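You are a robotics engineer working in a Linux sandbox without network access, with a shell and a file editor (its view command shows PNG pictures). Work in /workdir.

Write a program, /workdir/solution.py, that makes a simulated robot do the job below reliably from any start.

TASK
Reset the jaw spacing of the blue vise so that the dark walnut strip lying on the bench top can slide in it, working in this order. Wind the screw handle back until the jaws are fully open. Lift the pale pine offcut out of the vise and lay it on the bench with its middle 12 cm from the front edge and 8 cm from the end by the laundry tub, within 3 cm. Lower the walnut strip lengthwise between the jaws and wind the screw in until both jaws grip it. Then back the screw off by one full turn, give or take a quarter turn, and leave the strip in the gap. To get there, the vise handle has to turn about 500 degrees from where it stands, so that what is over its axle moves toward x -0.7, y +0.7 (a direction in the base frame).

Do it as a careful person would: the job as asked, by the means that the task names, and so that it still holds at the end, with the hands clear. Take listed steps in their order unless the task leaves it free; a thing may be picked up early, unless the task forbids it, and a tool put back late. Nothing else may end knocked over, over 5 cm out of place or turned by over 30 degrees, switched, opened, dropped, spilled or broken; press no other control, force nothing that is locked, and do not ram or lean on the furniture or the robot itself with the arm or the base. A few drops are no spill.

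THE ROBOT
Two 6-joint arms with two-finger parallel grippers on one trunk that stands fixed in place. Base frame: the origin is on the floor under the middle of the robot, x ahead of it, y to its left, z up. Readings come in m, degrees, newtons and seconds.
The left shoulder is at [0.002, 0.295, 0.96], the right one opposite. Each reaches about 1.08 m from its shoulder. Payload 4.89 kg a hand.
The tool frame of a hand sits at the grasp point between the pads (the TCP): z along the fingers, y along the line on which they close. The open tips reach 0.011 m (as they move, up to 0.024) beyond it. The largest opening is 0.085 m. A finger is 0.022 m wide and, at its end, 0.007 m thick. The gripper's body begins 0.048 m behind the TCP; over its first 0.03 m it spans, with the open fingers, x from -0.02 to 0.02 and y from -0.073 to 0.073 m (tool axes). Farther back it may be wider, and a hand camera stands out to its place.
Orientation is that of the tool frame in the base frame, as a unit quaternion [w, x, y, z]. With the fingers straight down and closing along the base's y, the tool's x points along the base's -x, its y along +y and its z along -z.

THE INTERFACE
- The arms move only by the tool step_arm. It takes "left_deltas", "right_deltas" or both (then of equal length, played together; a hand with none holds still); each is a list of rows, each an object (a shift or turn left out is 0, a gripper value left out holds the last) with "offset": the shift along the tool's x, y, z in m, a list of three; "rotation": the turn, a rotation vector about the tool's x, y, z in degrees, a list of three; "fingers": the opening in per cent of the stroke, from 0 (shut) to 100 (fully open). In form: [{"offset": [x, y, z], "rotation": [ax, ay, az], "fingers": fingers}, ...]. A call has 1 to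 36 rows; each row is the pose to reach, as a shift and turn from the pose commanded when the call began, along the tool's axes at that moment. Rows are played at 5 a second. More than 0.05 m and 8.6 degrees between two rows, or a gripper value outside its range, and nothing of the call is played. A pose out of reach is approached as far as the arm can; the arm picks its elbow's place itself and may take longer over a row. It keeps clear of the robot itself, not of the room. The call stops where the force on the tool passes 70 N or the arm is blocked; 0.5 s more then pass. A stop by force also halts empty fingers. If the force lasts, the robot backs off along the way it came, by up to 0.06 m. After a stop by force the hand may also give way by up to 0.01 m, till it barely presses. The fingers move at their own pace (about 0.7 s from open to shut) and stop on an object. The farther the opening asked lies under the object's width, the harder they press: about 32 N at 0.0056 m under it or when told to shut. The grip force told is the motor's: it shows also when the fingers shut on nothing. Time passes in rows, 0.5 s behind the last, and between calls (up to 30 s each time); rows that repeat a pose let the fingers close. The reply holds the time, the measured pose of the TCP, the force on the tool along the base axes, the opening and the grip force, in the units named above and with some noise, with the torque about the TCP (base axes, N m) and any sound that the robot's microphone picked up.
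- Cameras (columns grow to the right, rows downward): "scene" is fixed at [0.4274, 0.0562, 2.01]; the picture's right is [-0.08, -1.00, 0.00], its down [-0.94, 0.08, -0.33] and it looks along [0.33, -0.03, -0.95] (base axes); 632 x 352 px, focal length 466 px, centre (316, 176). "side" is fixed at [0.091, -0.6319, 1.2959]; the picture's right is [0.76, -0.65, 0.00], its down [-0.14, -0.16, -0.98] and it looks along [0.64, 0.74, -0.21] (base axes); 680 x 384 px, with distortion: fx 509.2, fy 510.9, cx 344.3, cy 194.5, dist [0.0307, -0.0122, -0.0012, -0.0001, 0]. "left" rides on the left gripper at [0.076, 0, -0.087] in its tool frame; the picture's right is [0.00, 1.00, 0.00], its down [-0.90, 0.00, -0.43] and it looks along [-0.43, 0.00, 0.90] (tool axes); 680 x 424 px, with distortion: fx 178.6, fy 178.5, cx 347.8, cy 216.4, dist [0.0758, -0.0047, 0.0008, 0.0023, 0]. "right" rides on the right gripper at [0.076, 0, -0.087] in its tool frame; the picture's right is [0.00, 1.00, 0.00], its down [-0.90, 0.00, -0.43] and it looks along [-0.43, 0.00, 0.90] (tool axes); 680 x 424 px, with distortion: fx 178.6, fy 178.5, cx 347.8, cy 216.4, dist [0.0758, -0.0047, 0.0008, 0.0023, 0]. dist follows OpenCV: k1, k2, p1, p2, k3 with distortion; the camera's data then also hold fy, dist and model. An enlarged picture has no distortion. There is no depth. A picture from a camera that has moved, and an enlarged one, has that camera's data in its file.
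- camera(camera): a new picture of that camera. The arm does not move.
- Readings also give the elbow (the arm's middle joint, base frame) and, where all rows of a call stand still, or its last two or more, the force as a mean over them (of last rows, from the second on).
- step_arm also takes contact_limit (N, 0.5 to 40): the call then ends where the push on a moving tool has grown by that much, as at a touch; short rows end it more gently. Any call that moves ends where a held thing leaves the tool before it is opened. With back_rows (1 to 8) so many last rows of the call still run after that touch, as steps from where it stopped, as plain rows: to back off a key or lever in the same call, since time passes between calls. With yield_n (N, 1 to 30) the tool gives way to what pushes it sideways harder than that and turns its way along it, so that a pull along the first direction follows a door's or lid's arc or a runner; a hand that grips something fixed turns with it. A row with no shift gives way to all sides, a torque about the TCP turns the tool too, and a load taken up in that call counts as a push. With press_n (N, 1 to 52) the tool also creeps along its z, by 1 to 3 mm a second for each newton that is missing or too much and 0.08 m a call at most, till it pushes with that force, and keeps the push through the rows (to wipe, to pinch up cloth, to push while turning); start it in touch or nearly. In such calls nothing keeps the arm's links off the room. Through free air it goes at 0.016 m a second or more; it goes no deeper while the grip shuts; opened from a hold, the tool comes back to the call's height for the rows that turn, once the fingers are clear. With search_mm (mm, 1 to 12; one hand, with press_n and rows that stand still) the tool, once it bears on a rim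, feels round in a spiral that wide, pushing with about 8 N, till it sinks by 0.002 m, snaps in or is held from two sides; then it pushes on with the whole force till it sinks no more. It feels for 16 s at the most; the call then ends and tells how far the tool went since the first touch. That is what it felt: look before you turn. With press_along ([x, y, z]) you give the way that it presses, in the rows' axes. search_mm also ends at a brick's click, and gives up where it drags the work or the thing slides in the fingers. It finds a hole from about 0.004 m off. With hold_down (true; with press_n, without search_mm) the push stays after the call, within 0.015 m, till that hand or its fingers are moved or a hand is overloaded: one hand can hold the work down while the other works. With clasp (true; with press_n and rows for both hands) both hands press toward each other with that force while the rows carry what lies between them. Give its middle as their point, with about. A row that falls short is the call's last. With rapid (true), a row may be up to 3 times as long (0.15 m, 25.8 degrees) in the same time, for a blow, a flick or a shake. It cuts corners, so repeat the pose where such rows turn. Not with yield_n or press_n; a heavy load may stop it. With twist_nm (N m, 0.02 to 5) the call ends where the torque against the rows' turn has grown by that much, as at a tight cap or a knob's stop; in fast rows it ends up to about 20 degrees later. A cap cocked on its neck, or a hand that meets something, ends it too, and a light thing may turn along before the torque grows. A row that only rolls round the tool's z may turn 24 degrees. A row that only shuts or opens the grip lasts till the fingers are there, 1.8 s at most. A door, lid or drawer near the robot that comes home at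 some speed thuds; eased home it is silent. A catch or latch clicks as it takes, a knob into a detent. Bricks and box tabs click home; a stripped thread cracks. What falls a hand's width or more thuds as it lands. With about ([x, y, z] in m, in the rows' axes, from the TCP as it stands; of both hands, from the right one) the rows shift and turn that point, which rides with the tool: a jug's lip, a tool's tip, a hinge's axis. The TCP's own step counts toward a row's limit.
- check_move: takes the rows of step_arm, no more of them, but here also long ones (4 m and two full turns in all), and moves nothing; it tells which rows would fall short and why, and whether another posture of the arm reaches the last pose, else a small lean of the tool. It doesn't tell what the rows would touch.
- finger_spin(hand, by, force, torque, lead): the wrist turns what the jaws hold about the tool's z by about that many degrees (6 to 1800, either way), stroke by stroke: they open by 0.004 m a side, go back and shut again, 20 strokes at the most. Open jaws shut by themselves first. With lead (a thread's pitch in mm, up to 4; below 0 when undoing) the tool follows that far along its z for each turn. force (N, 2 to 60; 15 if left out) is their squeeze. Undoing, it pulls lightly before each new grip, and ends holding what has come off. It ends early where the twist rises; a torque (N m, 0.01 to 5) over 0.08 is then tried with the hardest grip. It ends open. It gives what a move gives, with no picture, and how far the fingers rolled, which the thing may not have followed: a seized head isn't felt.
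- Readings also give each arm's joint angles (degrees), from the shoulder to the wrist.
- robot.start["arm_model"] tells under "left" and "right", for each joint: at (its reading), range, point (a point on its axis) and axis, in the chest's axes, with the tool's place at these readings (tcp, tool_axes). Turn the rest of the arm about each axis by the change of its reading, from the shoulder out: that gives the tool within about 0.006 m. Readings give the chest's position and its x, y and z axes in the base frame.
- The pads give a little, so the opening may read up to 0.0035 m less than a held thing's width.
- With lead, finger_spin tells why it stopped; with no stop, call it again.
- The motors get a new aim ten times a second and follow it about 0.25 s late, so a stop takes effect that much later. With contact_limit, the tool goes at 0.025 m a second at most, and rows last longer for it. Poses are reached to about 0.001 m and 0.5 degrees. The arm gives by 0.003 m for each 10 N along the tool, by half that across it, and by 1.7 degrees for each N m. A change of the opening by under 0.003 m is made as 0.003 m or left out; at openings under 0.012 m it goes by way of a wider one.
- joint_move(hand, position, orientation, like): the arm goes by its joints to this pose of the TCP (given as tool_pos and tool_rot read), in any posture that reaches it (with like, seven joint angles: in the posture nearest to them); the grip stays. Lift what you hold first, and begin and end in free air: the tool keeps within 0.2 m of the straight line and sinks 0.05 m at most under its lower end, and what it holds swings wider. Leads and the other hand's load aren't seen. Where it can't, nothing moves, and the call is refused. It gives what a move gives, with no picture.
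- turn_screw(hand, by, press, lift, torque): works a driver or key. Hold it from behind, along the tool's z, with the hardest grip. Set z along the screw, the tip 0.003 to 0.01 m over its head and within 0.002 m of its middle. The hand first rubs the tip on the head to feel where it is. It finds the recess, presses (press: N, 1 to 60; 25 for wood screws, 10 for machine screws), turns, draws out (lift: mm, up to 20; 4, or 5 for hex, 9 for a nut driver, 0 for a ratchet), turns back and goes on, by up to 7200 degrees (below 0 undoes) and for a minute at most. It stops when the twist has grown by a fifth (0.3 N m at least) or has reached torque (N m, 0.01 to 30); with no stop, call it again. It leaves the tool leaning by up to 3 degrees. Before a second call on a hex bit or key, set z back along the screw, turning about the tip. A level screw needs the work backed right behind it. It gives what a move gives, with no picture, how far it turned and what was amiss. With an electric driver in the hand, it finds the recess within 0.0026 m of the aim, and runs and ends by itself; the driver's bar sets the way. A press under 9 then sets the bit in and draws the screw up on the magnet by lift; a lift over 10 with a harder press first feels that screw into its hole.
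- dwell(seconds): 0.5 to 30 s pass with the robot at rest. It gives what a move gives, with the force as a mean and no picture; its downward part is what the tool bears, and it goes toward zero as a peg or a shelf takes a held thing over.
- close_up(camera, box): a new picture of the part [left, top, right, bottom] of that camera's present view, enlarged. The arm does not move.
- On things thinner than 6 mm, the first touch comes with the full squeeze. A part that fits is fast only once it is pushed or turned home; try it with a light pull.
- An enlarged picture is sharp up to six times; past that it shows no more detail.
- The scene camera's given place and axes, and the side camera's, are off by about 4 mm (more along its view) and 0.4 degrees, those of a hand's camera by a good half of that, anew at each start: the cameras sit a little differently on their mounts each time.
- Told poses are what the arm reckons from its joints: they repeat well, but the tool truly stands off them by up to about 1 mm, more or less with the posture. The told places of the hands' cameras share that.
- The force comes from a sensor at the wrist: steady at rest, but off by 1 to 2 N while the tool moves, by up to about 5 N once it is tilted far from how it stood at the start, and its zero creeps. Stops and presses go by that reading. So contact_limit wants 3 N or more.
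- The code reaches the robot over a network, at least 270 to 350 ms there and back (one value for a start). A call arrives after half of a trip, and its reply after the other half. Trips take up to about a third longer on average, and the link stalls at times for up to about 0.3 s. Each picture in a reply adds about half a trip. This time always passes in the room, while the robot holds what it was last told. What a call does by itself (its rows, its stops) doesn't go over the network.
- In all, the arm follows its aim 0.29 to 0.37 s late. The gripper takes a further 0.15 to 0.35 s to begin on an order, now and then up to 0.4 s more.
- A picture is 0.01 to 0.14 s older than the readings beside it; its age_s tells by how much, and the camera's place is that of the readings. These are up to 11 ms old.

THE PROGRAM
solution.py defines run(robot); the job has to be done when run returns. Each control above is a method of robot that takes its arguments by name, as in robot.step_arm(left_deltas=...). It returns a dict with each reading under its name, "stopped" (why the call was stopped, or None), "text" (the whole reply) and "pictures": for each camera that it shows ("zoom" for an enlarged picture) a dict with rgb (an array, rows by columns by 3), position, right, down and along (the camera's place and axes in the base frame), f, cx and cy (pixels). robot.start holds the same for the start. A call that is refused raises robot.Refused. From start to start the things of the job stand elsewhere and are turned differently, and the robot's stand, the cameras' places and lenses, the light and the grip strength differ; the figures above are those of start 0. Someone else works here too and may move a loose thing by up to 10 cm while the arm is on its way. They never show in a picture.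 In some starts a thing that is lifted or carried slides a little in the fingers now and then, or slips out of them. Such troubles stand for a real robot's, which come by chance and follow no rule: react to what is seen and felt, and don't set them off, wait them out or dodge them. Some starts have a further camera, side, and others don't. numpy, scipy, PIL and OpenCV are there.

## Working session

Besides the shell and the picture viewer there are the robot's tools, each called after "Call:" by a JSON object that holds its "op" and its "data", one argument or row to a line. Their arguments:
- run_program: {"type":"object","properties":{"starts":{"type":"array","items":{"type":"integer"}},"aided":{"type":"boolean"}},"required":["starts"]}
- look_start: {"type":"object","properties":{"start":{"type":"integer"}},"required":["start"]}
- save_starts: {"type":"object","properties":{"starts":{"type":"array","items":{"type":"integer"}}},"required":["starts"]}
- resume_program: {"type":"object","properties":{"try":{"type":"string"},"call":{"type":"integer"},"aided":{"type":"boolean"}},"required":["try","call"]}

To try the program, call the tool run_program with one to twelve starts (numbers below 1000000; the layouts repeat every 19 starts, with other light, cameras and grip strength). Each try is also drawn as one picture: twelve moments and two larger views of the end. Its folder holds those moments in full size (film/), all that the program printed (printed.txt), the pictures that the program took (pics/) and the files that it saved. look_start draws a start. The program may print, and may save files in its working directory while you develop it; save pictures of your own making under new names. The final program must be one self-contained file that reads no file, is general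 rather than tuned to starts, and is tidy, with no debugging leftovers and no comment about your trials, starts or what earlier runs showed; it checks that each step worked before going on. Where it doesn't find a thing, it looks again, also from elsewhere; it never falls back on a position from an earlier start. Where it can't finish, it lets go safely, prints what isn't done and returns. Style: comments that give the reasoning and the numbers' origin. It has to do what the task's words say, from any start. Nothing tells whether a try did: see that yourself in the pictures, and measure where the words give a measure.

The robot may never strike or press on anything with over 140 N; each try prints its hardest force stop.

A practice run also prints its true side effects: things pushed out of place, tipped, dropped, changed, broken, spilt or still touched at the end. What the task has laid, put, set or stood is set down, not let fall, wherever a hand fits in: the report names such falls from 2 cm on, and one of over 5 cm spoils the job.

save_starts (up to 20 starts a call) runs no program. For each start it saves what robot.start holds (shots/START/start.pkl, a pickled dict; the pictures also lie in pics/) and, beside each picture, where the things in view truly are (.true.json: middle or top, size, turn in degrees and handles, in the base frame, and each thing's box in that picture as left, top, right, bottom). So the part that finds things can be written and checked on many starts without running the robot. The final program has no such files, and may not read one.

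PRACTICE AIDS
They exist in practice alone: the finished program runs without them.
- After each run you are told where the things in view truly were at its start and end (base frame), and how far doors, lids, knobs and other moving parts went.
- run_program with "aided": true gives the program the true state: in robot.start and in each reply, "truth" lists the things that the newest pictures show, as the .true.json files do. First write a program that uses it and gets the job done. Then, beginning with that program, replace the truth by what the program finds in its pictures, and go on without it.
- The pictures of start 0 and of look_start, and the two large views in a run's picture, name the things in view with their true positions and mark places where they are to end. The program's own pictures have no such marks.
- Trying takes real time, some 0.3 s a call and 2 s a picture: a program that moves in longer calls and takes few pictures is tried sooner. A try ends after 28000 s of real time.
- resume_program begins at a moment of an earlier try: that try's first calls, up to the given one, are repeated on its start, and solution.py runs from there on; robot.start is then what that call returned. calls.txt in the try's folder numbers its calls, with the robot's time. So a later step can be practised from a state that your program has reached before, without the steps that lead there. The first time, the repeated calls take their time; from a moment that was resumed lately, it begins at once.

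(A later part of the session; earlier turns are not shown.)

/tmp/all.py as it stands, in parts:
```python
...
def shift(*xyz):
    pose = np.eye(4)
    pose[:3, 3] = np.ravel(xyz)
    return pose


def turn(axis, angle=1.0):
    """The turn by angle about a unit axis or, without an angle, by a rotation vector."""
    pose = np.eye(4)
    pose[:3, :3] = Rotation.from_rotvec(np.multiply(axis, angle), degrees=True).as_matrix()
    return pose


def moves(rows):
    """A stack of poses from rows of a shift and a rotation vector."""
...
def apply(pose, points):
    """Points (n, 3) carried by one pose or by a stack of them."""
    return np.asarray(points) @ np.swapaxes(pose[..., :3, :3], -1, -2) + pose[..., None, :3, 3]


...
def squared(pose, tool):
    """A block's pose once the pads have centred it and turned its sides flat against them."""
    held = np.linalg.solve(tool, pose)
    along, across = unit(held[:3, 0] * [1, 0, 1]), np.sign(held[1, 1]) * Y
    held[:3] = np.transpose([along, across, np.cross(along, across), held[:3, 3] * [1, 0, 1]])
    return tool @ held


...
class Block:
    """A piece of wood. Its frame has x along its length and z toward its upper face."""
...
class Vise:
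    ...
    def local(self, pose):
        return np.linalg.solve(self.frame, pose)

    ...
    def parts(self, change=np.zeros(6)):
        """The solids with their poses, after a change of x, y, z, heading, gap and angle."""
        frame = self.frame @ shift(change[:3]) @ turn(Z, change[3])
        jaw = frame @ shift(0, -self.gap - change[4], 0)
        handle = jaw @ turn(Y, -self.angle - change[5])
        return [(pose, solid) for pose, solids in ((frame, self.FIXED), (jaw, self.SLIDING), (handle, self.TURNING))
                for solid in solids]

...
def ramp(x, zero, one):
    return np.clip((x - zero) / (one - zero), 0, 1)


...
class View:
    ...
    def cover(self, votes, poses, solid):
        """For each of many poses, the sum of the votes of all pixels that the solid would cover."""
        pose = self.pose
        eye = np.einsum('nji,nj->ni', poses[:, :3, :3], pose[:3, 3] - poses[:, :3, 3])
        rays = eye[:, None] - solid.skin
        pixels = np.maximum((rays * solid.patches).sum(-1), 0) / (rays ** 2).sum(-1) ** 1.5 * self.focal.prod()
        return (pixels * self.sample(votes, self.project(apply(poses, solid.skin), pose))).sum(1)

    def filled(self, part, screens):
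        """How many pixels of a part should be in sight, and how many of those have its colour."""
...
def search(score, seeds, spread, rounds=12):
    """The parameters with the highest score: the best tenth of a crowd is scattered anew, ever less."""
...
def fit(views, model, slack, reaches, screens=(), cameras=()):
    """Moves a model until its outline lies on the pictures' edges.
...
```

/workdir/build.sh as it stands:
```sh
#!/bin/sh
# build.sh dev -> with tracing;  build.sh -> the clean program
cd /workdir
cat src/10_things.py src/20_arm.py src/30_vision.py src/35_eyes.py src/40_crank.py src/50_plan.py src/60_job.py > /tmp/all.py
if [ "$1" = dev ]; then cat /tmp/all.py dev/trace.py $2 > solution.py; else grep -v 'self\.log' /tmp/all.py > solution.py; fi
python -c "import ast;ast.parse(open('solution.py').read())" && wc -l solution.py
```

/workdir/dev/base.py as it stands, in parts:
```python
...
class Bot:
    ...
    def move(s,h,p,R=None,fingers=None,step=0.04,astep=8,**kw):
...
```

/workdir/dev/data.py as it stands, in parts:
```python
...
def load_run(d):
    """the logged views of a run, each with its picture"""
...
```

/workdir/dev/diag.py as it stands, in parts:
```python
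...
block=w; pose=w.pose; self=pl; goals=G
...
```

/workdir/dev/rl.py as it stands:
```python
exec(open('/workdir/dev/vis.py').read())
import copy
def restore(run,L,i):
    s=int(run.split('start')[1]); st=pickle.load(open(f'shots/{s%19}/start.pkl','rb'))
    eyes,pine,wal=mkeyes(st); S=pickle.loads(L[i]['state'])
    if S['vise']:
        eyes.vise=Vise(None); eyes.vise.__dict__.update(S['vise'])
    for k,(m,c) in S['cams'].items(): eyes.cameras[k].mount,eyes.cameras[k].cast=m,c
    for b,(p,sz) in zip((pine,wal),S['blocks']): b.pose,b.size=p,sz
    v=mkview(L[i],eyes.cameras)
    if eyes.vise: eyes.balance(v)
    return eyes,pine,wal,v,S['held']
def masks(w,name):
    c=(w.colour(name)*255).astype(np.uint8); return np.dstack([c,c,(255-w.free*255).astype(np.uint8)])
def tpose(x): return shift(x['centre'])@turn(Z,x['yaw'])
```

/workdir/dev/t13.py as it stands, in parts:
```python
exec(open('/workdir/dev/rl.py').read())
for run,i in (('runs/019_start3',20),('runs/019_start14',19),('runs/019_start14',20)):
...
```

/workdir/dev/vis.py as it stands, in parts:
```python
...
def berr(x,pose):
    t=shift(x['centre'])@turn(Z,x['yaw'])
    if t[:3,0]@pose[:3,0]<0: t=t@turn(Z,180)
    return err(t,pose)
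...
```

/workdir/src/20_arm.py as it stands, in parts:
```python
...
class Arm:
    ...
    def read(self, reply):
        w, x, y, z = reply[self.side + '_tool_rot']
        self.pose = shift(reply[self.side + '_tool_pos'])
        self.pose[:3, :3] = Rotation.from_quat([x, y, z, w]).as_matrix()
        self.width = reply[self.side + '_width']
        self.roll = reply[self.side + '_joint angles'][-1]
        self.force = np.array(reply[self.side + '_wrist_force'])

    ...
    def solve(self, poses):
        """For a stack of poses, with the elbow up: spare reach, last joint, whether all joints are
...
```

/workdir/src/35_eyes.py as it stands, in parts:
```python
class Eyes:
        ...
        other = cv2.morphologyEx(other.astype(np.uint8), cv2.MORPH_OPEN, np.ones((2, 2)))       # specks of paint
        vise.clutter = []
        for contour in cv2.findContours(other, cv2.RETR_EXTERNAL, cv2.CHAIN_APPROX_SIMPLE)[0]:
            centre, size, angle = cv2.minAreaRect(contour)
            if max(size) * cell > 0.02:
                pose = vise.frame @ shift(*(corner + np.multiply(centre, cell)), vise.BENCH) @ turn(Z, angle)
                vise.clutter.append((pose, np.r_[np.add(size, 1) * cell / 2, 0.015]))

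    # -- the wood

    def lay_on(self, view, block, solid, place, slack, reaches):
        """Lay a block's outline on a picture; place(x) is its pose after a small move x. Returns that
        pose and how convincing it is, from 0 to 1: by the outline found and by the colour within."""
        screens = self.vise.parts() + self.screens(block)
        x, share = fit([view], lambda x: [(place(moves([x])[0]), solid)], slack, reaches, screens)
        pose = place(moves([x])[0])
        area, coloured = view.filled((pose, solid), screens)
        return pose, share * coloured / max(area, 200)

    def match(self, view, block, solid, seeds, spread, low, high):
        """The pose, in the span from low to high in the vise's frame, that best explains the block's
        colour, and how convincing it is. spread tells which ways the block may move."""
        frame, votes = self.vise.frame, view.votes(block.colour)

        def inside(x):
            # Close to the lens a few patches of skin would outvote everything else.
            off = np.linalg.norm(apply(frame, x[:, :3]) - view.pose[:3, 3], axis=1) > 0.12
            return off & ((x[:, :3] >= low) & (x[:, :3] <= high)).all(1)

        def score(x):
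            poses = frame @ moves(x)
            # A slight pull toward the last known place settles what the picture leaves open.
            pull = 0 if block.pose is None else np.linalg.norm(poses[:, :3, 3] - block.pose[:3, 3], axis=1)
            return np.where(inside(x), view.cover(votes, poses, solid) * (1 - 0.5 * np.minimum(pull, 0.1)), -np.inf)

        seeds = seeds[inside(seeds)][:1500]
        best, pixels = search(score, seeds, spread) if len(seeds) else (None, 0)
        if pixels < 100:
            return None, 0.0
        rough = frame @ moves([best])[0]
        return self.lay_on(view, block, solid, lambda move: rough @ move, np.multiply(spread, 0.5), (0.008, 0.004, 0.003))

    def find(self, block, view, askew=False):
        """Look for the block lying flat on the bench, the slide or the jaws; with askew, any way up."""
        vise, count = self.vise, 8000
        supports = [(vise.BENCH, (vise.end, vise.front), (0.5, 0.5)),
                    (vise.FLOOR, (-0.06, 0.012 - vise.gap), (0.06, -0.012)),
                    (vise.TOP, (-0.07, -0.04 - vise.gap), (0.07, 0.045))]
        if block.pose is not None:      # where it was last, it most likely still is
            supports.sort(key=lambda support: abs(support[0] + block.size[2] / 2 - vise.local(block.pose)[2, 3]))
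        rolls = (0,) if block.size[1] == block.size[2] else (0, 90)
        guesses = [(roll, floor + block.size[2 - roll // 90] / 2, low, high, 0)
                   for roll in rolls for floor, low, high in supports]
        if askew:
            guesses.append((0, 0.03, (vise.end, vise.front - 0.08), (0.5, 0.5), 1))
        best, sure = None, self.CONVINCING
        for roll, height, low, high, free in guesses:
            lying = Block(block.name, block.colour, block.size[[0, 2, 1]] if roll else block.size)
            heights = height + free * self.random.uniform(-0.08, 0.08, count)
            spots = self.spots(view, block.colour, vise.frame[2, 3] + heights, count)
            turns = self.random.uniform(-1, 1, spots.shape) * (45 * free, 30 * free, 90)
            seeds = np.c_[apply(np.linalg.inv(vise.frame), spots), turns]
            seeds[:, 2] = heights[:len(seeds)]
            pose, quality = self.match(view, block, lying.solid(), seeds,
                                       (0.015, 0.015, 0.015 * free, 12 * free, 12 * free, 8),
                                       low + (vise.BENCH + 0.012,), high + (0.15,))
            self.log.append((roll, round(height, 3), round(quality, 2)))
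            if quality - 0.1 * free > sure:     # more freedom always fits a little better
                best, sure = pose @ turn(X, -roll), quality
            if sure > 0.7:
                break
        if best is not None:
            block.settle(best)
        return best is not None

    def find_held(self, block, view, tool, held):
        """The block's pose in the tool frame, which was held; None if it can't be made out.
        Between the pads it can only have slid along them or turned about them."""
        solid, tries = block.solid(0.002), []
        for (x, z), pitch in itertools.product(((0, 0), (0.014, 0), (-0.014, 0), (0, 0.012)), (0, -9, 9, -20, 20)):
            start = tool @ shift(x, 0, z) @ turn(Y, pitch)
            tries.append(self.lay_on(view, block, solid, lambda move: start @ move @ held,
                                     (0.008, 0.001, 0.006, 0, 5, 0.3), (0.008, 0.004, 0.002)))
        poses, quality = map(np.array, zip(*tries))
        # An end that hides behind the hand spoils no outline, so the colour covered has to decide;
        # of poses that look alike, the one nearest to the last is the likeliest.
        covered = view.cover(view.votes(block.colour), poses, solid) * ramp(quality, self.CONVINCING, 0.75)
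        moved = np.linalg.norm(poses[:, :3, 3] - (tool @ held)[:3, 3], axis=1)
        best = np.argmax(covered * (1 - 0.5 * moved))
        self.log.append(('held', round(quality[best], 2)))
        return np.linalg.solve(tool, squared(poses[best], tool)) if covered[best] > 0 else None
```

```bash
cd /workdir; python - <<'E'
s=open('src/35_eyes.py').read()
i=s.index('    # -- the wood')
s=s[:i]+'''    # -- the wood

    def lay_on(self, view, block, solid, place, slack, reaches, blotch=0):
        """Lay a block's outline on a picture; place(move) is its pose after a small move. Returns that
        pose and how convincing it is, from 0 to 1: by the outline found and by the colour within.
        What would be in sight of it has to account for the blotch, in pixels, that led to it."""
        screens = self.vise.parts() + self.screens(block)
        x, share = fit([view], lambda x: [(place(moves([x])[0]), solid)], slack, reaches, screens)
        pose = place(moves([x])[0])
        area, coloured = view.filled((pose, solid), screens)
        return pose, share * coloured / max(area, blotch, 200)

    def match(self, view, block, solid, seeds, spread, low, high):
        """The pose, in the span from low to high in the vise's frame, that best explains the block's
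        colour, and how convincing it is. spread tells which ways the block may move."""
        frame, votes = self.vise.frame, view.votes(block.colour)

        def inside(x):
            # Close to the lens a few patches of skin would outvote everything else.
            off = np.linalg.norm(apply(frame, x[:, :3]) - view.pose[:3, 3], axis=1) > 0.12
            return off & ((x[:, :3] >= low) & (x[:, :3] <= high)).all(1)

        def score(x):
            poses = frame @ moves(x)
            # A slight pull toward the last known place settles what the picture leaves open.
            pull = 0 if block.pose is None else np.linalg.norm(poses[:, :3, 3] - block.pose[:3, 3], axis=1)
            return np.where(inside(x), view.cover(votes, poses, solid) * (1 - 0.5 * np.minimum(pull, 0.1)), -np.inf)

        seeds = seeds[inside(seeds)][:1500]
        best, pixels = search(score, seeds, spread) if len(seeds) else (None, 0)
        if pixels < 100:
            return None, 0.0
        rough = frame @ moves([best])[0]
        return self.lay_on(view, block, solid, lambda move: rough @ move, np.multiply(spread, 0.5),
                           (0.008, 0.004, 0.003), 0.9 * pixels)

    def find(self, block, view, askew=False):
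        """Look for the block lying flat on the bench, the slide or the jaws; with askew, any way up."""
        vise, count = self.vise, 8000
        # What it may lie on: the height, the span of its middle, and how far it can be turned there.
        supports = [(vise.BENCH, (vise.end, vise.front), (0.5, 0.5), 90),
                    (vise.FLOOR, (-0.06, 0.016 - vise.gap), (0.06, -0.016), 0),
                    (vise.TOP, (-0.07, -0.04 - vise.gap), (0.07, 0.045), 90)]
        if block.pose is not None:      # where it was last, it most likely still is
            supports.sort(key=lambda support: abs(support[0] + block.size[2] / 2 - vise.local(block.pose)[2, 3]))
        rolls = (0,) if block.size[1] == block.size[2] else (0, 90)
        guesses = [(roll, floor + block.size[2 - roll // 90] / 2, low, high, (0, 0, yaw))
                   for roll in rolls for floor, low, high, yaw in supports]
        if askew:
            guesses.append((0, 0.03, (vise.end, vise.front - 0.08), (0.5, 0.5), (45, 30, 90)))
        best, sure = None, self.CONVINCING
        for roll, height, low, high, turns in guesses:
            lying, free = Block(block.name, block.colour, block.size[[0, 2, 1]] if roll else block.size), any(turns[:2])
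            heights = height + free * self.random.uniform(-0.08, 0.08, count)
            spots = self.spots(view, block.colour, vise.frame[2, 3] + heights, count)
            seeds = np.c_[apply(np.linalg.inv(vise.frame), spots), self.random.uniform(-1, 1, spots.shape) * turns]
            seeds[:, 2] = heights[:len(seeds)]
            spread = (0.015, 0.015, 0.015 * free, 12 * free, 12 * free, 8 if turns[2] else 0.2)
            pose, quality = self.match(view, block, lying.solid(), seeds, spread,
                                       low + (vise.BENCH + 0.012,), high + (0.15,))
            self.log.append((roll, round(height, 3), round(quality, 2)))
            if quality - 0.1 * free > sure:     # more freedom always fits a little better
                best, sure = pose @ turn(X, -roll), quality
            if sure > 0.7:
                break
        if best is not None:
            block.settle(best)
        return best is not None

    def find_held(self, block, view, tool, held):
        """The block's pose in the tool frame, which was held; None if it can't be made out.
        Between the pads it can only have slid along them or turned about them."""
        solid = block.solid(0.002)

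        def settle(start, reaches):
            return self.lay_on(view, block, solid, lambda move: tool @ move @ start, (0.008, 0.001, 0.006, 0, 5, 0.3), reaches)

        slips = itertools.product(((0, 0), (0.014, 0), (-0.014, 0), (0, 0.012)), (0, -9, 9, -20, 20))
        tries = [settle(shift(x, 0, z) @ turn(Y, pitch) @ held, (0.008, 0.004, 0.002)) for (x, z), pitch in slips]
        poses, quality = map(np.array, zip(*tries))
        # An end that hides behind the hand spoils no outline, so the colour covered has to decide;
        # of poses that look alike, the one nearest to the last is the likeliest.
        covered = view.cover(view.votes(block.colour), poses, solid) * ramp(quality, self.CONVINCING, 0.75)
        moved = np.linalg.norm(poses[:, :3, 3] - (tool @ held)[:3, 3], axis=1)
        best = np.argmax(covered * (1 - 1.5 * moved))
        self.log.append(('held', round(quality[best], 2)))
        if covered[best] <= 0:
            return None
        pose = poses[best]
        for _ in range(3):      # the pitch shows only in the sides' taper, and comes in slowly
            pose = settle(np.linalg.solve(tool, pose), (0.003, 0.002))[0]
        return np.linalg.solve(tool, squared(pose, tool))
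'''
open('src/35_eyes.py','w').write(s)
E
cat > dev/t14.py <<'E'
# replay find / find_held on all logged left views of runs, with the logged state
exec(open('/workdir/dev/rl.py').read())
rng=np.random.default_rng(1)
for run in sys.argv[1:]:
    L=load_run(run)
    for i,v in enumerate(L):
        if v['camera']!='left' or v['tag']=='survey': continue
        eyes,pine,wal,w,held=restore(run,L,i); tool=v['poses'][0]
        for b in (pine,wal):
            x=v['T'].get(b.colour+' offcut'); eyes.log=[]
            if .03<v['widths'][0]<.045:
                if x and abs(np.linalg.solve(tool,shift(x['centre']))[1,3])<.004 and np.linalg.norm(tool[:3,3]-x['centre'])<.11:
                    out=[]
                    for k in range(3):
                        d=rng.uniform(-1,1,6)*(.012,0,.005,0,15,0)*(k>0)
                        h=eyes.find_held(b,w,tool,moves([d])[0]@held); out.append(h is not None and berr(x,tool@h))
                    print(run[5:],i,'HELD',b.colour,*out,x['tilt'],json.dumps(eyes.log))
            else:
                ok=eyes.find(b,w); e=ok and x and berr(x,b.pose)
                print(run[5:],i,b.colour,e,x and x['tilt'],json.dumps(eyes.log))
E
python dev/t14.py runs/019_start{0,3,14} | cut -c1-220
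```

```text
019_start0 8 pine [ -0.2   0.4  -0.9] [ -0.0   0.0  -0.5] 0 [[0, 0.06, 0.91]]
019_start0 8 walnut [ -2.4   0.6  -0.9] [  0.0  -0.0  -0.1] 0 [[0, -0.051, 0.92]]
019_start0 9 pine [  0.6   0.5  -0.9] [  0.0  -0.0   0.1] 0 [[0, 0.06, 0.94]]
019_start0 9 walnut [ -3.7   1.4  -0.9] [  0.0   0.0  -0.2] 0 [[0, -0.051, 0.88]]
019_start0 10 pine [  1.1  -0.0  -0.9] [  0.0  -0.0  -0.2] 0 [[0, 0.06, 0.93]]
019_start0 10 walnut [ -4.1   2.3  -0.9] [  0.0   0.0  -0.5] 0 [[0, -0.051, 0.91]]
019_start0 11 HELD pine [  1.5   0.9  -0.3] [  0.2   0.3   0.3] [  1.5   0.9  -0.0] [  0.2   0.0   0.3] [  1.5   0.9  -0.2] [  0.2   0.2   0.3] 0 [["held", 0.76], ["held", 0.76], ["held", 0.76]]
019_start0 12 HELD pine [  0.7  -0.3  -0.6] [  0.2  -3.1   0.2] [  0.7  -0.3  -0.3] [  0.2  -3.3   0.2] [  0.7  -0.3  -0.5] [  0.2  -3.2   0.2] 3 [["held", 0.74], ["held", 0.68], ["held", 0.73]]
019_start0 13 HELD pine [  0.1   0.0  -0.7] [  0.2  -2.4   0.2] [  0.2   0.0  -0.8] [  0.2  -2.4   0.2] [  0.2   0.0  -0.7] [  0.2  -2.4   0.2] 2 [["held", 0.7], ["held", 0.71], ["held", 0.7]]
019_start0 14 pine [ -1.3  -0.3  -0.9] [ -0.0  -0.0  -0.5] 0 [[0, -0.04, 0.76]]
019_start0 14 walnut [ -2.2   0.4  -0.9] [  0.0  -0.0  -0.2] 0 [[0, -0.051, 0.92]]
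019_start0 15 pine [ -1.1  -0.2  -0.9] [ -0.0  -0.0  -0.4] 0 [[0, -0.04, 0.88]]
019_start0 15 walnut [ -2.3   0.7  -0.9] [  0.0  -0.0  -0.2] 0 [[0, -0.051, 0.92]]
019_start0 16 pine False 0 [[0, -0.04, 0.04], [0, 0.06, 0.0], [0, 0.11, 0.0], [90, -0.051, 0.02], [90, 0.049, 0.0], [90, 0.099, 0.0]]
019_start0 16 walnut [ -1.7   0.8  -0.9] [ -0.0   0.0   0.1] 0 [[0, -0.051, 0.89]]
019_start0 17 pine [ -1.4  -0.1  -0.9] [ -0.0  -0.0  -0.5] 0 [[0, -0.04, 0.84]]
019_start0 17 walnut [ -1.5   0.7  -0.9] [ -0.0  -0.0  -0.4] 0 [[0, -0.051, 0.96]]
019_start0 18 pine [ -1.0  -0.1  -0.9] [ -0.0  -0.0  -0.3] 0 [[0, -0.04, 0.85]]
019_start0 18 walnut [ -2.7   0.4  -0.9] [ -0.0   0.0  -0.4] 0 [[0, -0.051, 0.96]]
019_start0 19 pine False 0 [[0, -0.04, 0.07], [0, 0.06, 0.0], [0, 0.11, 0.0], [90, -0.051, 0.48], [90, 0.049, 0.0], [90, 0.099, 0.0]]
019_start0 19 walnut [ -2.8   0.4  -0.9] [ -0.0   0.0  -0.3] 0 [[0, -0.051, 0.95]]
019_start0 20 HELD walnut [ -3.7  -0.3   0.0] [ -0.2   0.3  -0.5] [ -3.3  -0.3  -0.9] [ -0.2  -0.6  -0.5] [ -3.8  -0.3  -0.0] [ -0.2   0.3  -0.5] 0 [["held", 0.76], ["held", 0.81], ["held", 0.97]]
019_start0 21 HELD walnut [ -0.3  -0.8  -0.7] [ -0.2  -2.4  -0.1] [ -0.4  -0.8  -0.1] [ -0.2  -2.7  -0.1] [ -0.4  -0.8  -0.1] [ -0.2  -2.7  -0.1] 2 [["held", 0.79], ["held", 0.85], ["held", 0.85]]
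019_start0 22 HELD walnut [ -0.5  -0.7   0.5] [ -0.1  -0.7   0.4] [ -0.5  -0.7   0.5] [ -0.1  -0.7   0.4] [ -0.5  -0.7   0.5] [ -0.1  -0.7   0.4] 0 [["held", 0.77], ["held", 0.73], ["held", 0.78]]
019_start0 23 pine [ -0.9   0.1  -0.9] [ -0.0  -0.0  -0.5] 0 [[0, -0.04, 0.84]]
019_start0 23 walnut [  0.2  -1.3  -0.9] [  0.0  -0.0   0.4] 0 [[0, 0.049, 0.85]]
019_start0 27 pine [ -1.1  -0.0  -0.9] [ -0.0  -0.0  -0.5] 0 [[0, -0.04, 0.83]]
019_start0 27 walnut [  0.4  -0.1  -0.9] [ -0.0   0.0   0.6] 0 [[0, 0.049, 0.69], [0, 0.099, 0.18], [0, -0.051, 0.4]]
019_start0 28 pine [ -1.1  -0.2  -0.9] [ -0.0  -0.0  -0.5] 0 [[0, -0.04, 0.74]]
019_start0 28 walnut [  0.3   0.2  -0.9] [  0.0  -0.0  -0.5] 0 [[0, 0.049, 0.82]]
019_start3 8 pine [ -0.6  -0.4  -1.4] [ -0.0  -0.0   0.2] 0 [[0, 0.06, 0.88]]
019_start3 8 walnut [ -1.4   0.2  -1.4] [  0.0  -0.0   0.1] 0 [[0, -0.051, 0.92]]
019_start3 9 pine [  0.9  -0.0  -1.4] [  0.0  -0.0   0.2] 0 [[0, 0.06, 0.95]]
019_start3 9 walnut [  0.0   2.4  -1.4] [ -0.0   0.0  -0.3] 0 [[0, -0.051, 0.89]]
019_start3 10 pine [  0.8  -0.2  -1.4] [  0.0  -0.0   0.1] 0 [[0, 0.06, 0.94]]
019_start3 10 walnut [ -0.4   2.6  -1.4] [ -0.0   0.0  -0.3] 0 [[0, -0.051, 0.94]]
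019_start3 11 HELD pine [  1.2   0.5  -1.2] [  0.1   0.6   0.2] [  1.3   0.5  -1.8] [  0.1   1.0   0.2] [  1.2   0.5  -1.1] [  0.1   0.5   0.2] 0 [["held", 0.75], ["held", 0.76], ["held", 0.77]]
019_start3 12 HELD pine [  1.4   0.2  -0.2] [  0.5   3.1  -0.4] [  1.4   0.2  -0.2] [  0.5   3.1  -0.4] [  1.4   0.2  -0.2] [  0.5   3.1  -0.4] 4 [["held", 0.87], ["held", 0.85], ["held", 0.87]]
019_start3 13 HELD pine [  0.9   0.3   1.2] [ -0.2  -0.8   0.2] [  0.9   0.3   2.9] [ -0.2  -2.2   0.2] [  0.9   0.3   2.9] [ -0.2  -2.2   0.2] 1 [["held", 0.85], ["held", 0.83], ["held", 0.81]]
019_start3 14 HELD pine [  1.1   0.4   1.5] [ -0.3   2.4  -0.0] [  1.1   0.4   0.2] [ -0.3   3.4  -0.0] [  1.1   0.4   1.6] [ -0.3   2.3  -0.0] 4 [["held", 0.8], ["held", 0.88], ["held", 0.88]]
019_start3 15 HELD pine [  0.9  -0.3  -0.5] [  0.2  -0.1   0.0] [  1.7  -0.3  -7.0] [  0.2   4.3   0.0] [  1.0  -0.3   0.3] [  0.2  -0.8   0.0] 0 [["held", 0.83], ["held", 0.81], ["held", 0.77]]
019_start3 16 pine [ -0.2  -1.3  -1.4] [ -0.0  -0.0  -0.1] 0 [[0, -0.04, 0.88]]
019_start3 16 walnut [ -1.5   0.0  -1.4] [  0.0   0.0   0.2] 0 [[0, -0.051, 0.94]]
019_start3 17 pine [ -0.3  -1.3  -1.4] [ -0.0  -0.0  -0.2] 0 [[0, -0.04, 0.88]]
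019_start3 17 walnut [ -1.5   0.2  -1.4] [  0.0  -0.0   0.2] 0 [[0, -0.051, 0.95]]
019_start3 18 pine [  2.3  -2.1  -1.4] [ -0.0   0.0   0.0] 0 [[0, -0.04, 0.75]]
019_start3 18 walnut [ -0.8  -0.5  -1.4] [  0.0  -0.0   0.1] 0 [[0, -0.051, 0.89]]
019_start3 19 pine False 0 [[0, -0.04, 0.1], [0, 0.06, 0.0], [0, 0.11, 0.0], [90, -0.051, 0.09], [90, 0.049, 0.0], [90, 0.099, 0.0]]
019_start3 19 walnut [ -0.9  -0.6  -1.4] [  0.0  -0.0  -0.2] 0 [[0, -0.051, 0.86]]
019_start3 20 HELD walnut [  0.4  -0.4  -1.1] [  0.2   0.3  -0.3] [  0.4  -0.4  -1.1] [  0.2   0.2  -0.3] [  0.4  -0.4  -1.1] [  0.2   0.3  -0.3] 0 [["held", 0.89], ["held", 0.78], ["held", 0.87]]
019_start3 21 HELD walnut [  1.0   0.0  -0.4] [  0.0  -4.9   0.2] [  1.2   0.0  -0.3] [  0.0  -4.7   0.2] [  1.2   0.0  -0.3] [  0.0  -4.7   0.2] 6 [["held", 0.96], ["held", 0.96], ["held", 0.93]]
019_start3 22 HELD walnut [  2.0   0.4  -0.1] [  0.1   1.2   0.3] [  2.0   0.4  -0.2] [  0.1   1.2   0.3] [  1.5   0.4   0.0] [  0.1   0.4   0.3] 1 [["held", 0.98], ["held", 0.98], ["held", 0.91]]
019_start3 23 HELD walnut [  0.2   0.3  -0.5] [  0.1  -0.8   0.3] [ -2.0   0.3  -1.3] [  0.1  -2.6   0.3] [  0.2   0.3  -0.5] [  0.1  -0.8   0.3] 1 [["held", 0.85], ["held", 0.95], ["held", 0.88]]
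019_start3 24 pine [ -0.3  -1.1  -1.4] [ -0.0  -0.0  -0.1] 0 [[0, -0.04, 0.85]]
019_start3 24 walnut [ -0.3   0.0  -1.4] [ -0.0   0.0   0.2] 0 [[0, 0.049, 0.81]]
019_start3 28 pine [ -0.1  -1.4  -1.4] [ -0.0  -0.0  -0.1] 0 [[0, -0.04, 0.88]]
019_start3 28 walnut [ -0.4   0.1  -1.4] [ -0.0   0.0  -0.4] 0 [[0, 0.049, 0.76]]
019_start3 29 pine [ -0.2  -1.4  -1.4] [ -0.0  -0.0  -0.1] 0 [[0, -0.04, 0.87]]
019_start3 29 walnut [ -0.6   0.0  -1.4] [ -0.0   0.0   0.0] 0 [[0, 0.049, 0.76]]
019_start14 8 pine [  1.9  -1.1  -0.6] [ -0.0   0.0  -0.3] 0 [[0, 0.06, 0.87]]
019_start14 8 walnut [ -0.2  -0.7  -0.6] [  0.0  -0.0  -0.2] 0 [[0, -0.051, 0.92]]
019_start14 9 pine [  1.6  -1.4  -0.6] [  0.0   0.0   0.3] 0 [[0, 0.06, 0.95]]
019_start14 9 walnut [  0.4   0.2  -0.6] [  0.0   0.0  -0.6] 0 [[0, -0.051, 0.83]]
019_start14 10 pine [  2.0  -1.1  -0.6] [  0.0   0.0   0.1] 0 [[0, 0.06, 0.85]]
019_start14 10 walnut [  0.6  -0.3  -0.6] [ -0.0   0.0  -0.1] 0 [[0, -0.051, 0.86]]
019_start14 11 HELD pine [  0.3  -0.1  -1.7] [ -0.1  -1.4   0.2] [  0.3  -0.1  -1.7] [ -0.1  -1.4   0.2] [  0.3  -0.1  -1.7] [ -0.1  -1.4   0.2] 0 [["held", 0.95], ["held", 0.85], ["held", 0.77]]
019_start14 12 HELD pine [  1.6   0.1  -0.4] [  0.1   0.4   0.1] [  1.5   0.1  -0.4] [  0.1   0.4   0.1] [  1.5   0.1  -0.4] [  0.1   0.4   0.1] 1 [["held", 0.92], ["held", 0.9], ["held", 0.92]]
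019_start14 13 HELD pine [  1.8  -0.1  -0.8] [ -0.0   0.1   0.0] [  1.8  -0.1  -0.9] [ -0.0   0.2   0.0] [  1.9  -0.1  -0.9] [ -0.0   0.3   0.0] 0 [["held", 0.83], ["held", 0.89], ["held", 0.92]]
019_start14 14 pine [  1.0  -0.2  -0.6] [  0.0  -0.0   0.0] 0 [[0, -0.04, 0.88]]
019_start14 14 walnut [  0.2  -0.6  -0.6] [  0.0  -0.0  -0.2] 0 [[0, -0.051, 0.9]]
019_start14 15 pine [  1.3  -0.2  -0.6] [  0.0  -0.0  -0.0] 0 [[0, -0.04, 0.86]]
019_start14 15 walnut [  0.3  -0.9  -0.6] [  0.0  -0.0  -0.0] 0 [[0, -0.051, 0.91]]
019_start14 16 pine [  1.9  -0.7  -0.6] [  0.0  -0.0  -0.1] 0 [[0, -0.04, 0.84]]
019_start14 16 walnut [  1.8  -0.9  -0.6] [  0.0   0.0  -0.0] 0 [[0, -0.051, 0.88]]
019_start14 17 pine [  2.0  -1.0  -0.6] [ -0.0  -0.0  -0.2] 0 [[0, -0.04, 0.89]]
019_start14 17 walnut [  1.9  -0.9  -0.6] [  0.0   0.0  -0.1] 0 [[0, -0.051, 0.89]]
019_start14 18 HELD walnut [  2.5  -0.1  -1.6] [ -0.2   0.1   0.4] [  2.5  -0.1  -1.6] [ -0.2   0.1   0.4] [  2.1  -0.1  -1.3] [ -0.2   0.2   0.4] 0 [["held", 0.75], ["held", 0.75], ["held", 0.77]]
019_start14 19 HELD walnut [  0.2   0.4   0.5] [  0.2   0.7   1.0] [  0.2   0.4   0.5] [  0.2   0.7   1.0] [  0.1   0.4   0.5] [  0.2   0.6   1.0] 0 [["held", 0.66], ["held", 0.7], ["held", 0.68]]
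019_start14 20 HELD walnut [  1.1   0.1  -0.6] [  0.1  -0.8  -0.1] [  1.1   0.1  -0.5] [  0.1  -0.8  -0.1] [  1.1   0.1  -0.6] [  0.1  -0.8  -0.1] 2 [["held", 0.65], ["held", 0.63], ["held", 0.63]]
019_start14 21 pine [  1.5  -0.2  -0.6] [  0.0  -0.0  -0.2] 0 [[0, -0.04, 0.83]]
019_start14 21 walnut [  1.2  -1.1  -0.6] [ -0.0   0.0  -0.7] 0 [[0, 0.049, 0.81]]
```

```bash
cd /workdir; sed -n 1,45p runs/019_start3/printed.txt | cut -c1-200; ./build.sh dev
```

```text
== survey
 find_vise True [[0.47, 0.63, 0.67, 0.64, 0.64]] 2.5s
 measure 4 0.51 uvz 0.6958 0.5697 0.9747 h -0.41 gap 38.4 ang -0.8 [[0.0, 0.0, 0.0], [0.0, 0.0, 0.0], [0.0, 0.0, 0.0]] 0.4s
 knob True -135.8
 measure 8 0.78 uvz 0.6997 0.5733 0.9686 h 0.17 gap 40.7 ang -139.9 [[-1.0, -0.1, 0.8], [-2.5, -0.7, 1.6], [0.3, 0.5, -1.8]] 0.8s
 knob True -139.9
 measure 8 0.78 uvz 0.6998 0.5734 0.9686 h 0.17 gap 40.8 ang -140.0 [[-1.0, -0.1, 0.8], [-2.5, -0.7, 1.5], [0.3, 0.4, -1.6]] 1.0s
 bench True -0.051 -0.250 [-0.019, -0.005, 0.0]
   [7] find walnut (-0.093 0.314 -0.051 h18.9 p0.0) ERR [  0.9   2.8  -1.4] [  0.0   0.0   0.1] tilt 0 [[0, -0.051, 0.92]] 0.7s
 clutter 3
== open_vise
 take True width 0.0167 force [-0.7  0.   2. ]
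   stop right stopped in row 8 (right hand): the force on the tool changed by as much as was asked; the commanded pose now lies on the row's line, as far along as the tool got
   blocked? True 361.5
 wind blocked uvz 0.6998 0.5734 0.9686 h 0.17 gap 49.2 ang 361.5
== lay_pine
   [8] find pine (-0.000 -0.028 0.060 h-0.2 p0.0) ERR [ -0.5  -0.4  -1.4] [ -0.0   0.0  -0.0] tilt 0 [[0, 0.06, 0.88]] 0.7s
   [8] find walnut (-0.094 0.311 -0.051 h18.9 p-0.0) ERR [ -1.4   0.2  -1.4] [  0.0  -0.0   0.1] tilt 0 [[0, -0.051, 0.92]] 0.6s
   [9] find pine (0.001 -0.028 0.060 h-0.5 p-0.0) ERR [  1.0  -0.8  -1.4] [  0.0  -0.0  -0.4] tilt 0 [[0, 0.06, 0.9]] 0.7s
   [10] find pine (0.001 -0.028 0.060 h-0.5 p-0.0) ERR [  0.8  -0.8  -1.4] [  0.0  -0.0  -0.3] tilt 0 [[0, 0.06, 0.94]] 0.7s
 pick pine True width 0.0381 grip [-83.4  -4.2   8.0] [ -1.0 165.0  -0.1]
   [11] held pine ('[  1.2   0.0   1.9] [ -0.0  -1.3   0.0]', '(-0.008 -0.027 0.131 h-0.9 p-1.0) ERR [  1.5   0.5   0.1] [  0.1  -1.0   0.2] tilt 0') [["held", 0.75]]
   [12] held pine ('[  1.0   0.0  -3.4] [  0.0   2.6   0.0]', '(-0.168 0.068 -0.008 h-59.5 p2.6) ERR [  1.4   0.2   0.4] [  0.5   2.6  -0.4] tilt 4') [["held", 0.85]]
   [13] held pine ('[ -0.1  -0.0   4.6] [  0.0  -3.6  -0.0]', '(-0.170 0.069 -0.000 h-60.0 p-3.5) ERR [  0.7   0.4   4.4] [ -0.2  -3.5   0.2] tilt 1') [["held", 0.83]]
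   [14] held pine ('[ -0.3   0.0   1.3] [ -0.0  -0.8   0.0]', '(-0.171 0.069 -0.004 h-60.2 p-1.0) ERR [  0.7   0.4   6.0] [ -0.3  -1.0  -0.0] tilt 4') [["held", 0.85]]
 carry (-0.170 0.069 -0.040 h-60.0 p-0.0) 4.2s
   stop left stopped in row 9 (left hand): the force on the tool changed by as much as was asked; the commanded pose now lies on the row's line, as far along as the tool got
   [15] held pine ('[ -0.4   0.0   1.4] [  0.0  -0.9   0.0]', '(-0.170 0.069 -0.038 h-60.1 p-1.5) ERR [  1.1  -0.3   0.8] [  0.2  -1.5   0.0] tilt 0') [["held", 0.85]]
 lower True [ -0.1   0.0   1.0] [  0.2  -0.5  -0.1]
 put True
   [16] find pine (-0.172 0.070 -0.040 h-60.3 p-0.0) ERR [ -0.2  -1.2  -1.4] [ -0.0  -0.0  -0.1] tilt 0 [[0, -0.04, 0.88]] 0.7s
   [16] find walnut (-0.094 0.311 -0.051 h19.1 p0.0) ERR [ -1.5   0.0  -1.4] [  0.0   0.0   0.2] tilt 0 [[0, -0.051, 0.94]] 0.6s
== seat_walnut
   [17] find pine (-0.172 0.070 -0.040 h-60.3 p-0.0) ERR [ -0.3  -1.3  -1.4] [ -0.0  -0.0  -0.2] tilt 0 [[0, -0.04, 0.87]] 0.7s
   [17] find walnut (-0.094 0.311 -0.051 h19.0 p-0.0) ERR [ -1.5   0.2  -1.4] [  0.0  -0.0   0.2] tilt 0 [[0, -0.051, 0.95]] 0.6s
   [18] find walnut (-0.093 0.311 -0.051 h18.9 p-0.0) ERR [ -0.8  -0.5  -1.4] [  0.0  -0.0   0.1] tilt 0 [[0, -0.051, 0.9]] 0.6s
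   [19] find walnut (-0.093 0.310 -0.051 h18.6 p-0.0) ERR [ -0.9  -0.8  -1.4] [  0.0  -0.0  -0.2] tilt 0 [[0, -0.051, 0.89]] 0.6s
 pick walnut True width 0.0381 grip [-86.6   0.1  10.0] [178.3   0.9  23.5]
   [20] held walnut ('[  2.7   0.0  -4.1] [ -0.0   6.0   0.0]', '(-0.129 0.286 0.120 h18.5 p5.9) ERR [  2.4  -0.4  -4.6] [  0.3   5.9  -0.3] tilt 0') [["held", 0.81]]
   [21] held walnut ('[ -1.9  -0.0   4.8] [ -0.0  -5.2  -0.0]', '(-0.002 -0.025 0.128 h-0.0 p-5.1) ERR [  0.8   0.0  -0.4] [  0.0  -5.1   0.2] tilt 6') [["held", 0.96]]
   [22] held walnut ('[ -0.2  -0.0   0.8] [ -0.0  -0.6   0.0]', '(-0.000 -0.024 0.125 h0.1 p-0.5) ERR [  0.8   0.4   0.1] [  0.1  -0.5   0.3] tilt 1') [["held", 0.98]]
 carry (0.000 -0.025 0.049 h-0.0 p-0.0) 2.7s
   stop left stopped in row 17 (left hand): the force on the tool changed by as much as was asked; the commanded pose now lies on the row's line, as far along as the tool got
   [23] held walnut ('[ -0.0   0.0  -0.3] [ -0.0  -0.1   0.0]', '(0.000 -0.025 0.050 h0.1 p-0.2) ERR [  0.6   0.4  -0.6] [  0.1  -0.2   0.3] tilt 1') [["held", 0.85]]
 lower True [  0.1  -0.5   1.4] [  0.1  -0.1   0.1]
1665 solution.py
```

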